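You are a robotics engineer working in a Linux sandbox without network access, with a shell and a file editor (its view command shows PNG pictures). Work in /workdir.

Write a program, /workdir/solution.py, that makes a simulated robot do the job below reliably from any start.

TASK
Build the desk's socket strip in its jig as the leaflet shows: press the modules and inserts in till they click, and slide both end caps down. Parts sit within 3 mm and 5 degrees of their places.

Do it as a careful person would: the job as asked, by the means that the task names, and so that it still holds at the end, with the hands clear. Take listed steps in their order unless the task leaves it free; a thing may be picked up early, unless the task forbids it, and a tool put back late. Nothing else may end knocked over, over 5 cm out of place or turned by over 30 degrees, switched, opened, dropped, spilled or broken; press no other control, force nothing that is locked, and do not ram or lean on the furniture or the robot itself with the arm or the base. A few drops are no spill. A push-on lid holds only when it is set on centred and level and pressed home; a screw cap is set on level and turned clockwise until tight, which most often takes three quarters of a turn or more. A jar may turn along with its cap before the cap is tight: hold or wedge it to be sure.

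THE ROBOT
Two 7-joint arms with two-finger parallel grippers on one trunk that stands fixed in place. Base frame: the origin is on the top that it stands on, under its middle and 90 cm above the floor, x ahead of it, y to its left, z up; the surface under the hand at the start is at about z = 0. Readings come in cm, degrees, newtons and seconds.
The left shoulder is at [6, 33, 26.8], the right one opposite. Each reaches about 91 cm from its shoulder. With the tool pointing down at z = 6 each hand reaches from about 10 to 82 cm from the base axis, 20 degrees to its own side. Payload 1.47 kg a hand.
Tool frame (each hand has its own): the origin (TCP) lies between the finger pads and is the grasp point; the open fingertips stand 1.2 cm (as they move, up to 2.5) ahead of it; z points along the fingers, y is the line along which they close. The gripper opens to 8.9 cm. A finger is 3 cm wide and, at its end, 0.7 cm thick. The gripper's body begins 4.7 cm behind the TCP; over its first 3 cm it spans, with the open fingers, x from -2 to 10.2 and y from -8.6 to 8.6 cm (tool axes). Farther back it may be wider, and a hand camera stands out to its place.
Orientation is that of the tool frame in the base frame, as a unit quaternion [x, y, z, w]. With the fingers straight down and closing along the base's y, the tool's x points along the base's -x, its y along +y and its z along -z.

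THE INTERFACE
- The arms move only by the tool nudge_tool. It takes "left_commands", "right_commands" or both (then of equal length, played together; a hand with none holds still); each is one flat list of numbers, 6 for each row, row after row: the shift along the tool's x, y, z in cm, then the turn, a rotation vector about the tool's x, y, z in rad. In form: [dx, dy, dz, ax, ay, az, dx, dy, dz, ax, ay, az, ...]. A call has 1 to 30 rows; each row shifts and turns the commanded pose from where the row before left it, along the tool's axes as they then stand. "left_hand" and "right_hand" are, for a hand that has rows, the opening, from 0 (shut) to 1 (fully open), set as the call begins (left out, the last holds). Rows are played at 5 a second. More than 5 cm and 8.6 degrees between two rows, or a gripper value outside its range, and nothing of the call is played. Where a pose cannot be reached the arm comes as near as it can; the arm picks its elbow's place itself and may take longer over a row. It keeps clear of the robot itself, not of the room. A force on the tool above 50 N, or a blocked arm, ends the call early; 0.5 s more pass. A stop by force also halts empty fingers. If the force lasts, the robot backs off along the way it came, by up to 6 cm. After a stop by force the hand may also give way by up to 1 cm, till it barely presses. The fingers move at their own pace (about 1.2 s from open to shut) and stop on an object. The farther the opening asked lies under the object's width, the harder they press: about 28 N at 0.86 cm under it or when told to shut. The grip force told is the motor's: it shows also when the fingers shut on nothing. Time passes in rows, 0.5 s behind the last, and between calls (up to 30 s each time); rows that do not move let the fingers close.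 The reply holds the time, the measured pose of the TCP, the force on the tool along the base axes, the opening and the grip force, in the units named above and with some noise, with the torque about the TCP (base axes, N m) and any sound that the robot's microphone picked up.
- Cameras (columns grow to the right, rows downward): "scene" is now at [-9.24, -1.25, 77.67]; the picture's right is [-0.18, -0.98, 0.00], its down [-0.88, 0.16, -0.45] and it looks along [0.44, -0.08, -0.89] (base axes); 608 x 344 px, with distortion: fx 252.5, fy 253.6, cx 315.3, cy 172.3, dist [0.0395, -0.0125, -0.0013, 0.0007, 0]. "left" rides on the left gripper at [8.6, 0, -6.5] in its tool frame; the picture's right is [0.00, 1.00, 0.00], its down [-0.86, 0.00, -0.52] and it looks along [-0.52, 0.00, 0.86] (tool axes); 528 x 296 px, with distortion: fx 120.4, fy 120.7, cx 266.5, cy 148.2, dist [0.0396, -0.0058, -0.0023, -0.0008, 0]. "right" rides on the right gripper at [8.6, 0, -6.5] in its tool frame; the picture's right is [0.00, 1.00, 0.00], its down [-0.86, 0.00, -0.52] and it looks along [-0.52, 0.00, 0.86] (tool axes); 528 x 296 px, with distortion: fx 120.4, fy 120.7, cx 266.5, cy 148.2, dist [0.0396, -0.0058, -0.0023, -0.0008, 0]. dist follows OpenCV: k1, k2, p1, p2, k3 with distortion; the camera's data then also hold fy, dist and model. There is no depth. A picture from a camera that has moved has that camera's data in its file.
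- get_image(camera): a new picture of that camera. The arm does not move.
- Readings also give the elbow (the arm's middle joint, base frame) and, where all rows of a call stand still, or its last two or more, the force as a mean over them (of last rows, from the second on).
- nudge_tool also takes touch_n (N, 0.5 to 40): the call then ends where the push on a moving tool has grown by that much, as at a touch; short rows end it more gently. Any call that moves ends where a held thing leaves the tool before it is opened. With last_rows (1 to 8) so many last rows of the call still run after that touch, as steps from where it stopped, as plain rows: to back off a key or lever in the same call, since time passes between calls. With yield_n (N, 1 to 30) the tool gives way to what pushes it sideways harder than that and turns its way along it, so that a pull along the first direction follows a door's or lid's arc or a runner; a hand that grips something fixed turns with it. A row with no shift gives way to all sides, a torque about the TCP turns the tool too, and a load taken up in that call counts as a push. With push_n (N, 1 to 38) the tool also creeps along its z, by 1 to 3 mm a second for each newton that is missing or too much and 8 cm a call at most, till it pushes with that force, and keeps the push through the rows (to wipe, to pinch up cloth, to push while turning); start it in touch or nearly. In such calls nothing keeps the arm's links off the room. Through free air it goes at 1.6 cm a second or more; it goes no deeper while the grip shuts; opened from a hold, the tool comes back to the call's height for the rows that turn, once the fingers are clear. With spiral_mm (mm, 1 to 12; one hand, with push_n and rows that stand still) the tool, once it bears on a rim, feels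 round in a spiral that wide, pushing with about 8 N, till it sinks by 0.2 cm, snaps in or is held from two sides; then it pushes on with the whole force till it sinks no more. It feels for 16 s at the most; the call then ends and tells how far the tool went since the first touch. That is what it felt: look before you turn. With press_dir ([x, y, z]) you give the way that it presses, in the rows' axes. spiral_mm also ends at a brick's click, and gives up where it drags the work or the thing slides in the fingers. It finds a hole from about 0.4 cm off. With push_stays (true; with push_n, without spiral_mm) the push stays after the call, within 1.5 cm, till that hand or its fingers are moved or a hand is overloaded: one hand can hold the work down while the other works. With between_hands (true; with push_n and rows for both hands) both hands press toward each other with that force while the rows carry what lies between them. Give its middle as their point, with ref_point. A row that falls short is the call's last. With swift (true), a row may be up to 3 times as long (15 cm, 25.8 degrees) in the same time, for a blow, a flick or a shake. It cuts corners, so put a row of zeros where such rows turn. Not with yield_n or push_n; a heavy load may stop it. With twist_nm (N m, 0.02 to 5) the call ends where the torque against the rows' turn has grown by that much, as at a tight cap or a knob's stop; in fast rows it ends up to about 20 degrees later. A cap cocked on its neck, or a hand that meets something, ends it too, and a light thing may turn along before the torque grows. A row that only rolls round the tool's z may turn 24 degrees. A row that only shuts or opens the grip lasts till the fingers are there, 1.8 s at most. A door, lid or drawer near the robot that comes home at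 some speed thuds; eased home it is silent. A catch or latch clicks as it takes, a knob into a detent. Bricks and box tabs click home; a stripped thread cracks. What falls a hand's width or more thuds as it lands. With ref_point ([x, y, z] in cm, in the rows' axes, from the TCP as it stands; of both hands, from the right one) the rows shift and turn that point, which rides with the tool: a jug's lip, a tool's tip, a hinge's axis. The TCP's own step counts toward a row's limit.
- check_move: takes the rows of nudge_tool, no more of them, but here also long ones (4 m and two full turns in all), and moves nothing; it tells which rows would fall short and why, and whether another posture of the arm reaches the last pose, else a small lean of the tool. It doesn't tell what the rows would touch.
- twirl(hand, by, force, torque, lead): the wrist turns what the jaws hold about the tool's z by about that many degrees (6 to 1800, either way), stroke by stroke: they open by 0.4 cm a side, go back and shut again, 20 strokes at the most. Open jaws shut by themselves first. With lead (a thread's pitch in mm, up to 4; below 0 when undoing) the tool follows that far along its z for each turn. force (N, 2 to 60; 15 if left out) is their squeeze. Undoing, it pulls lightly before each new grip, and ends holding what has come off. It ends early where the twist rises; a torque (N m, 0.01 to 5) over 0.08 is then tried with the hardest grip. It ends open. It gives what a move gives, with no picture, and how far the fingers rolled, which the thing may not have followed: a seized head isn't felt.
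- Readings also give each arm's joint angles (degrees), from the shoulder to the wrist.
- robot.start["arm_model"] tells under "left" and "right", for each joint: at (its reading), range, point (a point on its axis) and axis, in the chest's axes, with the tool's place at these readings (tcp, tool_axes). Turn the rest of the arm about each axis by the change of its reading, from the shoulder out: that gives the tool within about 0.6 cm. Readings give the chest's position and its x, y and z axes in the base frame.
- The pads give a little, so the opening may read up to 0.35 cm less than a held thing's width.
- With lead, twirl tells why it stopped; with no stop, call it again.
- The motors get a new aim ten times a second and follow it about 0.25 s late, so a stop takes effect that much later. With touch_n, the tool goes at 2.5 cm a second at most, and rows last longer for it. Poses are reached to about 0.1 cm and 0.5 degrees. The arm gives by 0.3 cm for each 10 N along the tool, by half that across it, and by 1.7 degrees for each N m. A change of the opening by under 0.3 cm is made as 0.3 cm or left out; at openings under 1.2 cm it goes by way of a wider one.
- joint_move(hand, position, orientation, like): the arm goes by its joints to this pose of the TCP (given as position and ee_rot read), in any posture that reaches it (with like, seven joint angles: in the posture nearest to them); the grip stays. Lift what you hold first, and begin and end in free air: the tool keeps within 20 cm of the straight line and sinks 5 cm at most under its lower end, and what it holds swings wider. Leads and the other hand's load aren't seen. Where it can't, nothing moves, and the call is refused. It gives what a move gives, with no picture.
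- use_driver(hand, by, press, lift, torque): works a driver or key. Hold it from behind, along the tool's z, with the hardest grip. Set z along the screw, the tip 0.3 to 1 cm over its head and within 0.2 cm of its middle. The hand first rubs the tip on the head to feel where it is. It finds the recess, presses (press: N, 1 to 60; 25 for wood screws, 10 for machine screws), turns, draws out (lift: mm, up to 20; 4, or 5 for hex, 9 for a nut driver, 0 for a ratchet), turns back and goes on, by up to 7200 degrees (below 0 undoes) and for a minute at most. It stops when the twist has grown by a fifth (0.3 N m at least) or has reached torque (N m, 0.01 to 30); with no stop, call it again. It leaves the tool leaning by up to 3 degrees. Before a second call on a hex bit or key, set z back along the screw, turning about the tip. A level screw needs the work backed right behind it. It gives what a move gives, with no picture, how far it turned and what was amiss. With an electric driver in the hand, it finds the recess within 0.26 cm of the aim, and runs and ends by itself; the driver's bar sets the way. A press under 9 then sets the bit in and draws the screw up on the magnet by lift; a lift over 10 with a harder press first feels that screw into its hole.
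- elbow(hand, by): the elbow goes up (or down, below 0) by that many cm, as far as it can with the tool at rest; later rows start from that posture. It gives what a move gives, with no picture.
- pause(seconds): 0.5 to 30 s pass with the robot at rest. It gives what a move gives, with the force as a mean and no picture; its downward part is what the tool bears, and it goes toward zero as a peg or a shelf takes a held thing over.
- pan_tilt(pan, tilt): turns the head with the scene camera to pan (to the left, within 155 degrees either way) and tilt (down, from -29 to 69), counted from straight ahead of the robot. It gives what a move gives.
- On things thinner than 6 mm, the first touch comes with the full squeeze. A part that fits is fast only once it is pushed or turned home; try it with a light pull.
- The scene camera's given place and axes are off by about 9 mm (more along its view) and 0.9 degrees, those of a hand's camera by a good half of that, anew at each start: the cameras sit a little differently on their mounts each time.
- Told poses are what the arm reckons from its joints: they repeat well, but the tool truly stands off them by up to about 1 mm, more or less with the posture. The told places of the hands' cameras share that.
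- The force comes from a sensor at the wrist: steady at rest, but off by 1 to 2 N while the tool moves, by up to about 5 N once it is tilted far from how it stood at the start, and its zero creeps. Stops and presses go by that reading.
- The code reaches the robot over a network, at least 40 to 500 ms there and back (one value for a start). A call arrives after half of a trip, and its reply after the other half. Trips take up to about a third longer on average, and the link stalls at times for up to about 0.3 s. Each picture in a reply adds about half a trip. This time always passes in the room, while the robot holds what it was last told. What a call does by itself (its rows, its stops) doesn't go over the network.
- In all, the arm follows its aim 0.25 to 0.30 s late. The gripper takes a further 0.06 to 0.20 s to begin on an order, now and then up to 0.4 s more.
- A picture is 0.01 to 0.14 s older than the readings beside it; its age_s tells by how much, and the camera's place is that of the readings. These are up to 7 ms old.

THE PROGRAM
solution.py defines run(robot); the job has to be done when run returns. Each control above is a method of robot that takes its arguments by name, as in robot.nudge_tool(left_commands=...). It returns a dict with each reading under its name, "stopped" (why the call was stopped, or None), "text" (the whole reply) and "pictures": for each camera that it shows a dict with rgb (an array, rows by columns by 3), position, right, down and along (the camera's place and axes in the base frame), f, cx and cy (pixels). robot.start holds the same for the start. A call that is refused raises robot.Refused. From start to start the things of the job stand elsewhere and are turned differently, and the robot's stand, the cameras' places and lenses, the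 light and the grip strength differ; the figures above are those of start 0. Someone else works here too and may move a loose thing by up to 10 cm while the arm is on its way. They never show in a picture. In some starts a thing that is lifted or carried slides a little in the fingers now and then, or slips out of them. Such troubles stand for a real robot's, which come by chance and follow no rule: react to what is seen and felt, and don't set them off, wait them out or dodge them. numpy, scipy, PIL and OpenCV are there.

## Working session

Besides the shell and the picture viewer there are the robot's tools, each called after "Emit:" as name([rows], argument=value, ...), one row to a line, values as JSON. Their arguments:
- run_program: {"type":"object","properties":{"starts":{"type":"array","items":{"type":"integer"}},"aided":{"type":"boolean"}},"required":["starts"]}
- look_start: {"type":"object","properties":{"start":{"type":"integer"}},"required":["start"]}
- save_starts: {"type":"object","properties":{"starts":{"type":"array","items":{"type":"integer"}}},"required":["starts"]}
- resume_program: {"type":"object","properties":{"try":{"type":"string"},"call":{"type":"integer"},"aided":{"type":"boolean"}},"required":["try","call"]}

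Start 0 reads:
time_s: 0.0
left_position: [36.54, 14.14, 31.25]
left_ee_rot: [0.0, 1.0, 0.0, 0.0]
left_contact_force: [0.0, 0.0, 0.0]
left_moment: [0.0, 0.0, 0.0]
left_grip_width: 8.88
left_gripper_force: 0.1
left_joint angles: [61.4, -26.0, -23.9, 125.6, -10.5, 78.7, -138.2]
left_elbow: [3.81, 41.5, 55.2]
right_position: [36.83, -13.3, 35.46]
right_ee_rot: [0.0, 1.0, 0.0, 0.0]
right_contact_force: [0.0, 0.0, 0.0]
right_moment: [0.0, 0.0, 0.0]
right_grip_width: 8.88
right_gripper_force: 0.0
right_joint angles: [59.2, -23.4, -20.9, 117.3, -8.1, 84.8, -139.3]
right_elbow: [3.91, -40.1, 55.6]
chest position: [-0.01, 0.01, 26.78]
chest axes: [[1.0, -0.0002, 0.0], [0.0002, 1.0, 0.0], [0.0, 0.0, 1.0]]
head pan, tilt: [-10.4, 63.1]
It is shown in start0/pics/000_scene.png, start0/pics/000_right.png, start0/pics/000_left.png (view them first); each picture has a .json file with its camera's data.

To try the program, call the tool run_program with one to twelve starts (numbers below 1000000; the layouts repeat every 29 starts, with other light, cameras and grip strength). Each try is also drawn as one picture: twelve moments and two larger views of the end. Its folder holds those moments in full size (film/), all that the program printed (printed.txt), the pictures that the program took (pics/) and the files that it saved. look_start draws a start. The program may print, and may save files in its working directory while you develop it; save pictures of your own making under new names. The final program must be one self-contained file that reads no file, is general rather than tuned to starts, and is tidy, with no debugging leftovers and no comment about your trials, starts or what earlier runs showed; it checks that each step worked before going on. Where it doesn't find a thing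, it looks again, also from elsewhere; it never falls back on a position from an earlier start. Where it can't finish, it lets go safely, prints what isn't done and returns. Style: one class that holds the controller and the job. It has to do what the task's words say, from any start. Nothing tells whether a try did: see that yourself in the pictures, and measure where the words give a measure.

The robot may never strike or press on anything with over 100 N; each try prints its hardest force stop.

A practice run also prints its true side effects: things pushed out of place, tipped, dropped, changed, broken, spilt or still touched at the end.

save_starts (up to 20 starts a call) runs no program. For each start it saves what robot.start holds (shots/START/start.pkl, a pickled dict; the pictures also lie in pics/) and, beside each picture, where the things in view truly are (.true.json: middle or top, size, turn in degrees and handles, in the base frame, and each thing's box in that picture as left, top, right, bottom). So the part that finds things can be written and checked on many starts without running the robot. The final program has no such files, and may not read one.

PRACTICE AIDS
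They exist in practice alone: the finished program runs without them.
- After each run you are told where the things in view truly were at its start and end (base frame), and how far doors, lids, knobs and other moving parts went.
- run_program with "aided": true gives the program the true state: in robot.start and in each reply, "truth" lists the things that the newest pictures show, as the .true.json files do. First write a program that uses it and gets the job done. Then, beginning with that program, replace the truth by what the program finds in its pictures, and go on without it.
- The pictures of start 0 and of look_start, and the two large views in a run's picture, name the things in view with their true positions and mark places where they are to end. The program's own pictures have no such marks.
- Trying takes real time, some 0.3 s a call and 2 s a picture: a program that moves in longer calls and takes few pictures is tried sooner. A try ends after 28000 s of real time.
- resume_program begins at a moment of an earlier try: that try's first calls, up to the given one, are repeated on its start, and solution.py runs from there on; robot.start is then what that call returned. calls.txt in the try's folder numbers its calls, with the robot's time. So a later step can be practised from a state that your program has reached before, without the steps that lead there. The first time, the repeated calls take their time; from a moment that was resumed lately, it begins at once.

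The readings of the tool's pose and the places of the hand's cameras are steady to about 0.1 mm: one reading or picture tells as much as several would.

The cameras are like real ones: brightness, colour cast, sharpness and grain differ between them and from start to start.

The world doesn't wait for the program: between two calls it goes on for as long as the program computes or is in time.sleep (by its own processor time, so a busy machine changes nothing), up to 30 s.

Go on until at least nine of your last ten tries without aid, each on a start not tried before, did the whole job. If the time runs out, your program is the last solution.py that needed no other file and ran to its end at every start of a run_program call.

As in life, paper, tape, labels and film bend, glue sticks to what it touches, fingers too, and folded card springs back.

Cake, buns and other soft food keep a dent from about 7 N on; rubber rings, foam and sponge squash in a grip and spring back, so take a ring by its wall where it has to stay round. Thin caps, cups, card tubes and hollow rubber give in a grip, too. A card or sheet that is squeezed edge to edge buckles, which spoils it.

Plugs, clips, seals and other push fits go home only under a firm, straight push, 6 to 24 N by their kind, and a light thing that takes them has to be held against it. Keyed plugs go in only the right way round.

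```bash
cd /workdir; ls -laR . | head -50; cat start0/pics/*.json
```

```text
.:
total 16
drwxr-xr-x  4 agent agent 4096 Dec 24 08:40 .
drwxr-xr-x 22 root  root  4096 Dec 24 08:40 ..
drwxr-xr-x  2 agent agent 4096 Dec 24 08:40 pics
drwxr-xr-x  3 agent agent 4096 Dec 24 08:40 start0

./pics:
total 8
drwxr-xr-x 2 agent agent 4096 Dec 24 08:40 .
drwxr-xr-x 4 agent agent 4096 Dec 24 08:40 ..

./start0:
total 12
drwxr-xr-x 3 agent agent 4096 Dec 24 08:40 .
drwxr-xr-x 4 agent agent 4096 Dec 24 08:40 ..
drwxr-xr-x 2 agent agent 4096 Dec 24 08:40 pics

./start0/pics:
total 816
drwxr-xr-x 2 agent agent   4096 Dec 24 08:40 .
drwxr-xr-x 3 agent agent   4096 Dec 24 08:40 ..
-rw-r--r-- 1 agent agent    270 Jan  1  1970 000_left.json
-rw-r--r-- 1 agent agent 229346 Jan  1  1970 000_left.png
-rw-r--r-- 1 agent agent    274 Jan  1  1970 000_right.json
-rw-r--r-- 1 agent agent 256177 Jan  1  1970 000_right.png
-rw-r--r-- 1 agent agent    273 Jan  1  1970 000_scene.json
-rw-r--r-- 1 agent agent 325780 Jan  1  1970 000_scene.png
{"position": [27.93, 14.12, 37.81], "right": [0.0009, 1.0, -0.0016], "down": [0.8559, 0.0, 0.5171], "along": [0.5171, -0.0018, -0.8559], "f": 120.4, "cx": 266.5, "cy": 148.2, "fy": 120.7, "dist": [0.0396, -0.0058, -0.0023, -0.0008, 0], "model": "radial", "age_s": 0.035}{"position": [28.22, -13.25, 41.93], "right": [0.0004, 1.0, -0.0018], "down": [0.8561, 0.0006, 0.5168], "along": [0.5168, -0.0018, -0.8561], "f": 120.4, "cx": 266.5, "cy": 148.2, "fy": 120.7, "dist": [0.0396, -0.0058, -0.0023, -0.0008, 0], "model": "radial", "age_s": 0.026}{"position": [-9.24, -1.25, 77.67], "right": [-0.1815, -0.9834, 0.0], "down": [-0.8772, 0.1619, -0.4521], "along": [0.4446, -0.0821, -0.892], "f": 252.5, "cx": 315.3, "cy": 172.3, "fy": 253.6, "dist": [0.0395, -0.0125, -0.0013, 0.0007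, 0], "model": "radial", "age_s": 0.02}
```

View /workdir/start0/pics/000_scene.png

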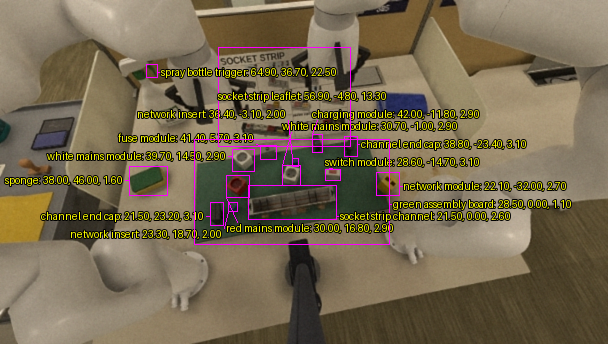

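View /workdir/start0/pics/000_right.png

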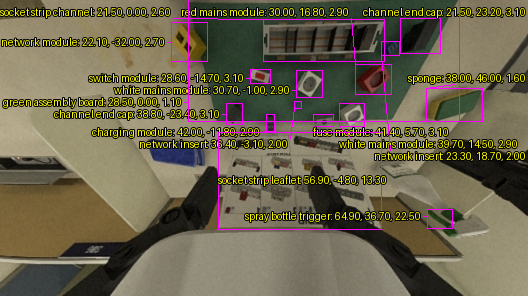

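View /workdir/start0/pics/000_left.png

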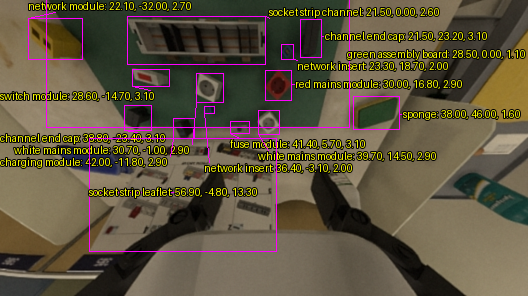

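Emit:
save_starts(starts=[0,1,2,3,4,5,6,7,8,9,10,11,12,13,14,15,16,17,18,19])

```text
shots/0: start.pkl, pics/000_scene.true.json, pics/000_right.true.json, pics/000_left.true.json
shots/1: start.pkl, pics/000_scene.true.json, pics/000_right.true.json, pics/000_left.true.json
shots/2: start.pkl, pics/000_scene.true.json, pics/000_right.true.json, pics/000_left.true.json
shots/3: start.pkl, pics/000_scene.true.json, pics/000_right.true.json, pics/000_left.true.json
shots/4: start.pkl, pics/000_scene.true.json, pics/000_right.true.json, pics/000_left.true.json
shots/5: start.pkl, pics/000_scene.true.json, pics/000_right.true.json, pics/000_left.true.json
shots/6: start.pkl, pics/000_scene.true.json, pics/000_right.true.json, pics/000_left.true.json
shots/7: start.pkl, pics/000_scene.true.json, pics/000_right.true.json, pics/000_left.true.json
shots/8: start.pkl, pics/000_scene.true.json, pics/000_right.true.json, pics/000_left.true.json
shots/9: start.pkl, pics/000_scene.true.json, pics/000_right.true.json, pics/000_left.true.json
shots/10: start.pkl, pics/000_scene.true.json, pics/000_right.true.json, pics/000_left.true.json
shots/11: start.pkl, pics/000_scene.true.json, pics/000_right.true.json, pics/000_left.true.json
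shots/12: start.pkl, pics/000_scene.true.json, pics/000_right.true.json, pics/000_left.true.json
shots/13: start.pkl, pics/000_scene.true.json, pics/000_right.true.json, pics/000_left.true.json
shots/14: start.pkl, pics/000_scene.true.json, pics/000_right.true.json, pics/000_left.true.json
shots/15: start.pkl, pics/000_scene.true.json, pics/000_right.true.json, pics/000_left.true.json
shots/16: start.pkl, pics/000_scene.true.json, pics/000_right.true.json, pics/000_left.true.json
shots/17: start.pkl, pics/000_scene.true.json, pics/000_right.true.json, pics/000_left.true.json
shots/18: start.pkl, pics/000_scene.true.json, pics/000_right.true.json, pics/000_left.true.json
shots/19: start.pkl, pics/000_scene.true.json, pics/000_right.true.json, pics/000_left.true.json
```

```bash
cd /workdir; nproc; free -g; python3 -V; python3 -c "import cv2,scipy,numpy;print(cv2.__version__,scipy.__version__,numpy.__version__)"; pip list 2>/dev/null | head -80
```

```text
2
               total        used        free      shared  buff/cache   available
Mem:               3           0           3           0           0           3
Swap:              0           0           0
Python 3.13.15
4.12.0 1.16.1 2.3.5
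```

```bash
cd /workdir; ls -R shots/0; cat shots/0/pics/000_scene.true.json; echo; python3 -c "
import pickle
d=pickle.load(open('shots/0/start.pkl','rb'))
for k,v in d.items():
    if k=='pictures':
        for c,p in v.items(): print(c,{a:(b if a!='rgb' else b.shape) for a,b in p.items()})
    else: print(k,repr(v))
"
```

```text
shots/0:
pics
start.pkl

shots/0/pics:
000_left.json
000_left.png
000_left.true.json
000_right.json
000_right.png
000_right.true.json
000_scene.json
000_scene.png
000_scene.true.json
{"time_s": 0.0, "things": [{"name": "channel end cap", "centre": [21.5, 23.2, 3.1], "size": [2.8, 5.2, 4.6], "yaw": 90.0, "tilt": 0, "foot_top_z": [0.8, 5.4], "box": [210, 202, 223, 225]}, {"name": "channel end cap", "centre": [38.8, -23.4, 3.1], "size": [2.8, 5.2, 4.6], "yaw": -128.0, "tilt": 0, "foot_top_z": [0.8, 5.4], "box": [344, 136, 357, 156]}, {"name": "switch module", "centre": [28.6, -14.7, 3.1], "size": [2.2, 4.9, 4.6], "yaw": 165.0, "tilt": 0, "foot_top_z": [0.8, 5.4], "box": [325, 169, 340, 180]}, {"name": "fuse module", "centre": [41.4, 5.7, 3.1], "size": [2.2, 4.9, 4.6], "yaw": 7.0, "tilt": 0, "foot_top_z": [0.8, 5.5], "box": [260, 145, 276, 159]}, {"name": "white mains module", "centre": [39.7, 14.5, 2.9], "size": [4.5, 4.9, 4.2], "yaw": 127.0, "tilt": 0, "foot_top_z": [0.8, 5.0], "box": [232, 149, 254, 171]}, {"name": "white mains module", "centre": [30.7, -1.0, 2.9], "size": [4.5, 4.9, 4.2], "yaw": 63.0, "tilt": 0, "foot_top_z": [0.8, 5.0], "box": [282, 165, 300, 185]}, {"name": "red mains module", "centre": [30.0, 16.8, 2.9], "size": [4.5, 4.9, 4.2], "yaw": -132.0, "tilt": 0, "foot_top_z": [0.8, 5.0], "box": [226, 175, 249, 197]}, {"name": "charging module", "centre": [42.0, -11.8, 2.9], "size": [2.2, 4.9, 4.2], "yaw": 94.0, "tilt": 0, "foot_top_z":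 [0.8, 5.0], "box": [312, 134, 322, 152]}, {"name": "network module", "centre": [22.1, -32.0, 2.7], "size": [4.5, 4.9, 4.2], "yaw": -143.0, "tilt": 14, "foot_top_z": [-0.1, 5.5], "box": [376, 172, 399, 195]}, {"name": "network insert", "centre": [23.3, 18.7, 2.0], "size": [1.7, 1.9, 2.4], "yaw": -135.0, "tilt": 0, "foot_top_z": [0.8, 3.2], "box": [228, 202, 237, 211]}, {"name": "network insert", "centre": [36.4, -3.1, 2.0], "size": [1.7, 1.9, 2.4], "yaw": 179.0, "tilt": 0, "foot_top_z": [0.8, 3.2], "box": [292, 158, 298, 166]}, {"name": "socket strip leaflet", "centre": [56.9, -4.8, 13.3], "size": [42.0, 19.3, 26.5], "yaw": -90.0, "tilt": 0, "foot_top_z": [0.0, 26.5], "box": [218, 47, 350, 146]}, {"name": "green assembly board", "centre": [28.5, 0.0, 1.1], "size": [62.0, 28.0, 2.2], "yaw": -90.0, "tilt": 0, "foot_top_z": [0.0, 2.2], "box": [194, 139, 389, 244]}, {"name": "socket strip channel", "centre": [21.5, 0.0, 2.6], "size": [27.2, 7.6, 3.6], "yaw": -90.0, "tilt": 0, "foot_top_z": [0.8, 4.4], "box": [248, 185, 336, 219]}, {"name": "spray bottle trigger", "centre": [64.9, 36.7, 22.5], "handles": [[65.1, 36.0, 22.0]], "moves": "turns", "axis": [0.98, 0.2, 0.0], "pivot": [64.8, 37.1, 24.8], "now": -0.0, "shut_open": [0.0, 20.0], "box": [146, 64, 157, 77]}, {"name": "sponge", "centre": [38.0, 46.0, 1.6], "corners": [[42.4, 42.8, 0.3], [39.3, 51.2, 0.3], [33.7, 49.2, 1.7], [36.7, 40.8, 2.9]], "top_z": 3.2, "box": [129, 166, 167, 195]}]}
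stopped None
text 'time_s: 0.0\nleft_position: [36.54, 14.14, 31.25]\nleft_ee_rot: [0.0, 1.0, 0.0, 0.0]\nleft_contact_force: [0.0, 0.0, 0.0]\nleft_moment: [0.0, 0.0, 0.0]\nleft_grip_width: 8.88\nleft_gripper_force: 0.1\nleft_joint angles: [61.4, -26.0, -23.9, 125.6, -10.5, 78.7, -138.2]\nleft_elbow: [3.81, 41.5, 55.2]\nright_position: [36.83, -13.3, 35.46]\nright_ee_rot: [0.0, 1.0, 0.0, 0.0]\nright_contact_force: [0.0, 0.0, 0.0]\nright_moment: [0.0, 0.0, 0.0]\nright_grip_width: 8.88\nright_gripper_force: 0.0\nright_joint angles: [59.2, -23.4, -20.9, 117.3, -8.1, 84.8, -139.3]\nright_elbow: [3.91, -40.1, 55.6]\nchest position: [-0.01, 0.01, 26.78]\nchest axes: [[1.0, -0.0002, 0.0], [0.0002, 1.0, 0.0], [0.0, 0.0, 1.0]]\nhead pan, tilt: [-10.4, 63.1]'
time_s 0.0
left_position [36.54, 14.14, 31.25]
left_ee_rot [0.0, 1.0, 0.0, 0.0]
left_contact_force [0.0, 0.0, 0.0]
left_moment [0.0, 0.0, 0.0]
left_grip_width 8.88
left_gripper_force 0.1
left_joint angles [61.4, -26.0, -23.9, 125.6, -10.5, 78.7, -138.2]
left_elbow [3.81, 41.5, 55.2]
right_position [36.83, -13.3, 35.46]
right_ee_rot [0.0, 1.0, 0.0, 0.0]
right_contact_force [0.0, 0.0, 0.0]
right_moment [0.0, 0.0, 0.0]
right_grip_width 8.88
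right_gripper_force 0.0
right_joint angles [59.2, -23.4, -20.9, 117.3, -8.1, 84.8, -139.3]
right_elbow [3.91, -40.1, 55.6]
chest position [-0.01, 0.01, 26.78]
chest axes [[1.0, -0.0002, 0.0], [0.0002, 1.0, 0.0], [0.0, 0.0, 1.0]]
head pan, tilt [-10.4, 63.1]
scene {'position': array([-9.24, -1.25, 77.67]), 'right': array([-0.1815, -0.9834,  0.    ]), 'down': array([-0.8772,  0.1619, -0.4521]), 'along': array([ 0.4446, -0.0821, -0.892 ]), 'f': 252.5, 'cx': 315.3, 'cy': 172.3, 'fy': 253.6, 'dist': array([ 0.0395, -0.0125, -0.0013,  0.0007,  0.    ]), 'model': 'radial', 'age_s': 0.02, 'rgb': (344, 608, 3)}
right {'position': array([ 28.22, -13.25,  41.93]), 'right': array([ 4.0e-04,  1.0e+00, -1.8e-03]), 'down': array([8.561e-01, 6.000e-04, 5.168e-01]), 'along': array([ 0.5168, -0.0018, -0.8561]), 'f': 120.4, 'cx': 266.5, 'cy': 148.2, 'fy': 120.7, 'dist': array([ 0.0396, -0.0058, -0.0023, -0.0008,  0.    ]), 'model': 'radial', 'age_s': 0.026, 'rgb': (296, 528, 3)}
left {'position': array([27.93, 14.12, 37.81]), 'right': array([ 9.0e-04,  1.0e+00, -1.6e-03]), 'down': array([0.8559, 0.    , 0.5171]), 'along': array([ 0.5171, -0.0018, -0.8559]), 'f': 120.4, 'cx': 266.5, 'cy': 148.2, 'fy': 120.7, 'dist': array([ 0.0396, -0.0058, -0.0023, -0.0008,  0.    ]), 'model': 'radial', 'age_s': 0.035, 'rgb': (296, 528, 3)}
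arm_model {'left': {'at': [61.4, -26.04, -23.87, 125.63, -10.46, 78.66, -138.21], 'range': [[-175.0, 175.0], [-116.0, 118.0], [-175.0, 175.0], [-3.0, 181.0], [-175.0, 175.0], [-95.0, 178.0], [-175.0, 175.0]], 'point': [[6.0, 33.0, 0.0], [6.0, 33.0, 0.0], [-0.16, 44.29, 26.33], [3.77, 41.52, 28.44], [30.86, 19.19, 29.16], [30.86, 19.19, 29.16], [36.53, 14.13, 19.45]], 'axis': [[0.0, 0.0, -1.0], [0.878, 0.4787, 0.0], [0.2102, -0.3855, -0.8985], [0.6288, 0.757, -0.1777], [-0.7309, 0.6534, 0.1971], [0.6666, 0.7455, 0.0003], [0.0001, -0.0005, 1.0]], 'slides': [False, False, False, False, False, False, False], 'tcp': [36.52, 14.14, 4.47], 'tool_axes': [[-1.0, 0.0003, 0.0001], [0.0003, 1.0, 0.0005], [-0.0001, 0.0005, -1.0]]}, 'right': {'at': [59.23, -23.41, -20.89, 117.31, -8.14, 84.78, -139.34], 'range': [[-175.0, 175.0], [-116.0, 118.0], [-175.0, 175.0], [-3.0, 181.0], [-175.0, 175.0], [-95.0, 178.0], [-175.0, 175.0]], 'point': [[6.0, -33.0, 0.0], [6.0, -33.0, 0.0], [0.04, -43.0, 26.89], [3.96, -40.09, 28.84], [31.07, -18.24, 33.36], [31.07, -18.24, 33.36], [36.83, -13.29, 23.65]], 'axis': [[0.0, 0.0, 1.0], [-0.8593, 0.5115, 0.0], [-0.2033, -0.3415, 0.9177], [-0.6353, 0.7591, 0.1417], [0.7552, 0.6491, -0.0912], [-0.6518, 0.7584, 0.0007], [-0.0006, 0.0004, -1.0]], 'slides': [False, False, False, False, False, False, False], 'tcp': [36.82, -13.28, 8.67], 'tool_axes': [[-1.0, -0.0002, 0.0006], [-0.0002, 1.0, 0.0004], [-0.0006, 0.0004, -1.0]]}}
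```

```bash
cd /workdir; python3 -c "
import cv2,numpy as np
ims=[cv2.imread(f'shots/{i}/pics/000_scene.png') for i in range(12)]
ims=[cv2.resize(i,(608,344)) for i in ims]
cv2.imwrite('/tmp/a.png',np.vstack([np.hstack(ims[i*3:i*3+3]) for i in range(4)]))
"
```

```text
(no output)
```

View /tmp/a.png

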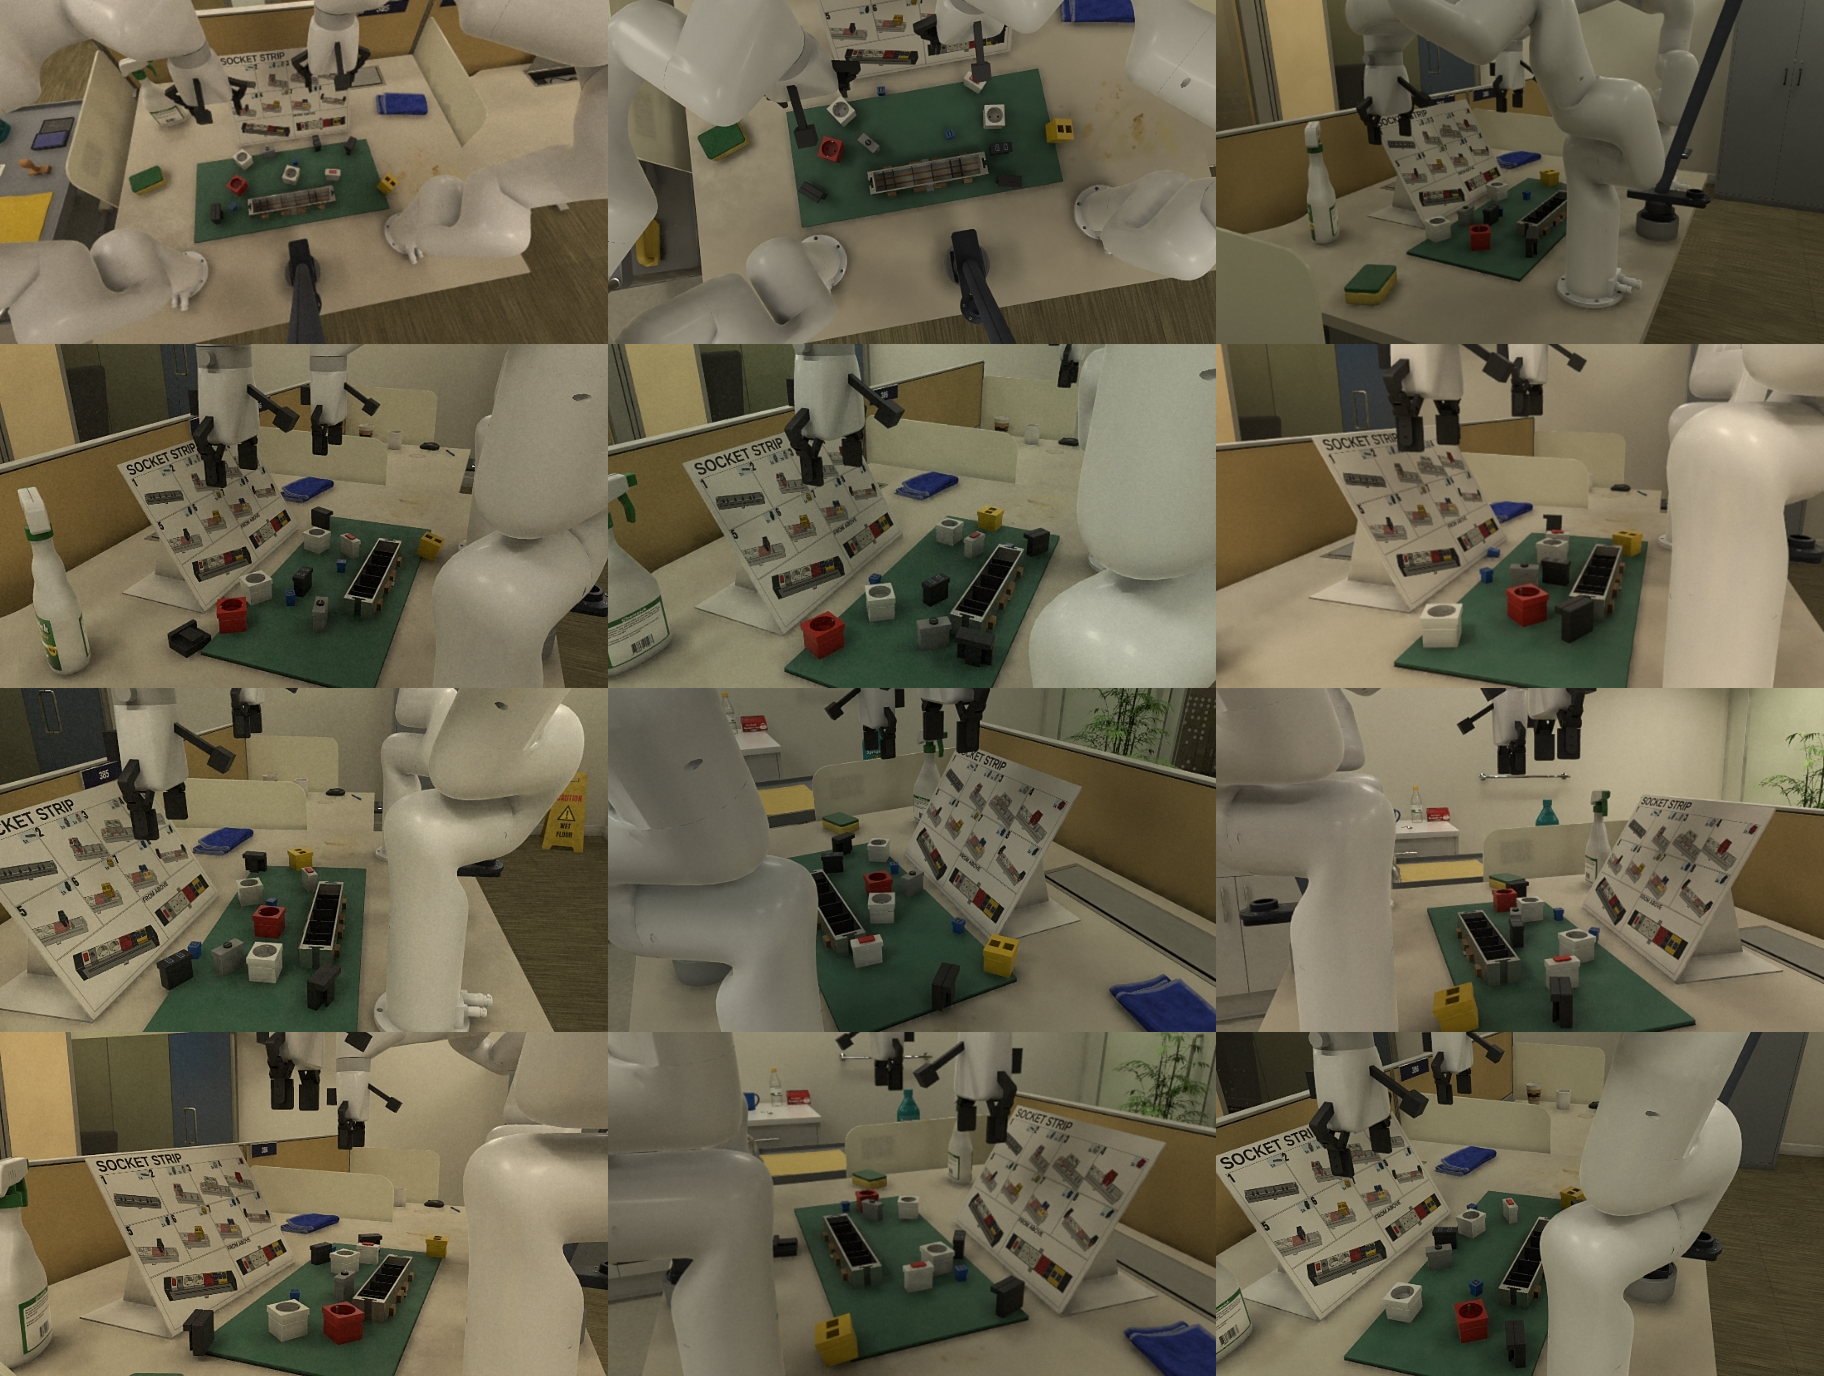

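Emit:
save_starts(starts=[20,21,22,23,24,25,26,27,28,29,30,31,32,58,61,87])

```text
shots/20: start.pkl, pics/000_scene.true.json, pics/000_right.true.json, pics/000_left.true.json
shots/21: start.pkl, pics/000_scene.true.json, pics/000_right.true.json, pics/000_left.true.json
shots/22: start.pkl, pics/000_scene.true.json, pics/000_right.true.json, pics/000_left.true.json
shots/23: start.pkl, pics/000_scene.true.json, pics/000_right.true.json, pics/000_left.true.json
shots/24: start.pkl, pics/000_scene.true.json, pics/000_right.true.json, pics/000_left.true.json
shots/25: start.pkl, pics/000_scene.true.json, pics/000_right.true.json, pics/000_left.true.json
shots/26: start.pkl, pics/000_scene.true.json, pics/000_right.true.json, pics/000_left.true.json
shots/27: start.pkl, pics/000_scene.true.json, pics/000_right.true.json, pics/000_left.true.json
shots/28: start.pkl, pics/000_scene.true.json, pics/000_right.true.json, pics/000_left.true.json
shots/29: start.pkl, pics/000_scene.true.json, pics/000_right.true.json, pics/000_left.true.json
shots/30: start.pkl, pics/000_scene.true.json, pics/000_right.true.json, pics/000_left.true.json
shots/31: start.pkl, pics/000_scene.true.json, pics/000_right.true.json, pics/000_left.true.json
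shots/32: start.pkl, pics/000_scene.true.json, pics/000_right.true.json, pics/000_left.true.json
shots/58: start.pkl, pics/000_scene.true.json, pics/000_right.true.json, pics/000_left.true.json
shots/61: start.pkl, pics/000_scene.true.json, pics/000_right.true.json, pics/000_left.true.json
shots/87: start.pkl, pics/000_scene.true.json, pics/000_right.true.json, pics/000_left.true.json
```

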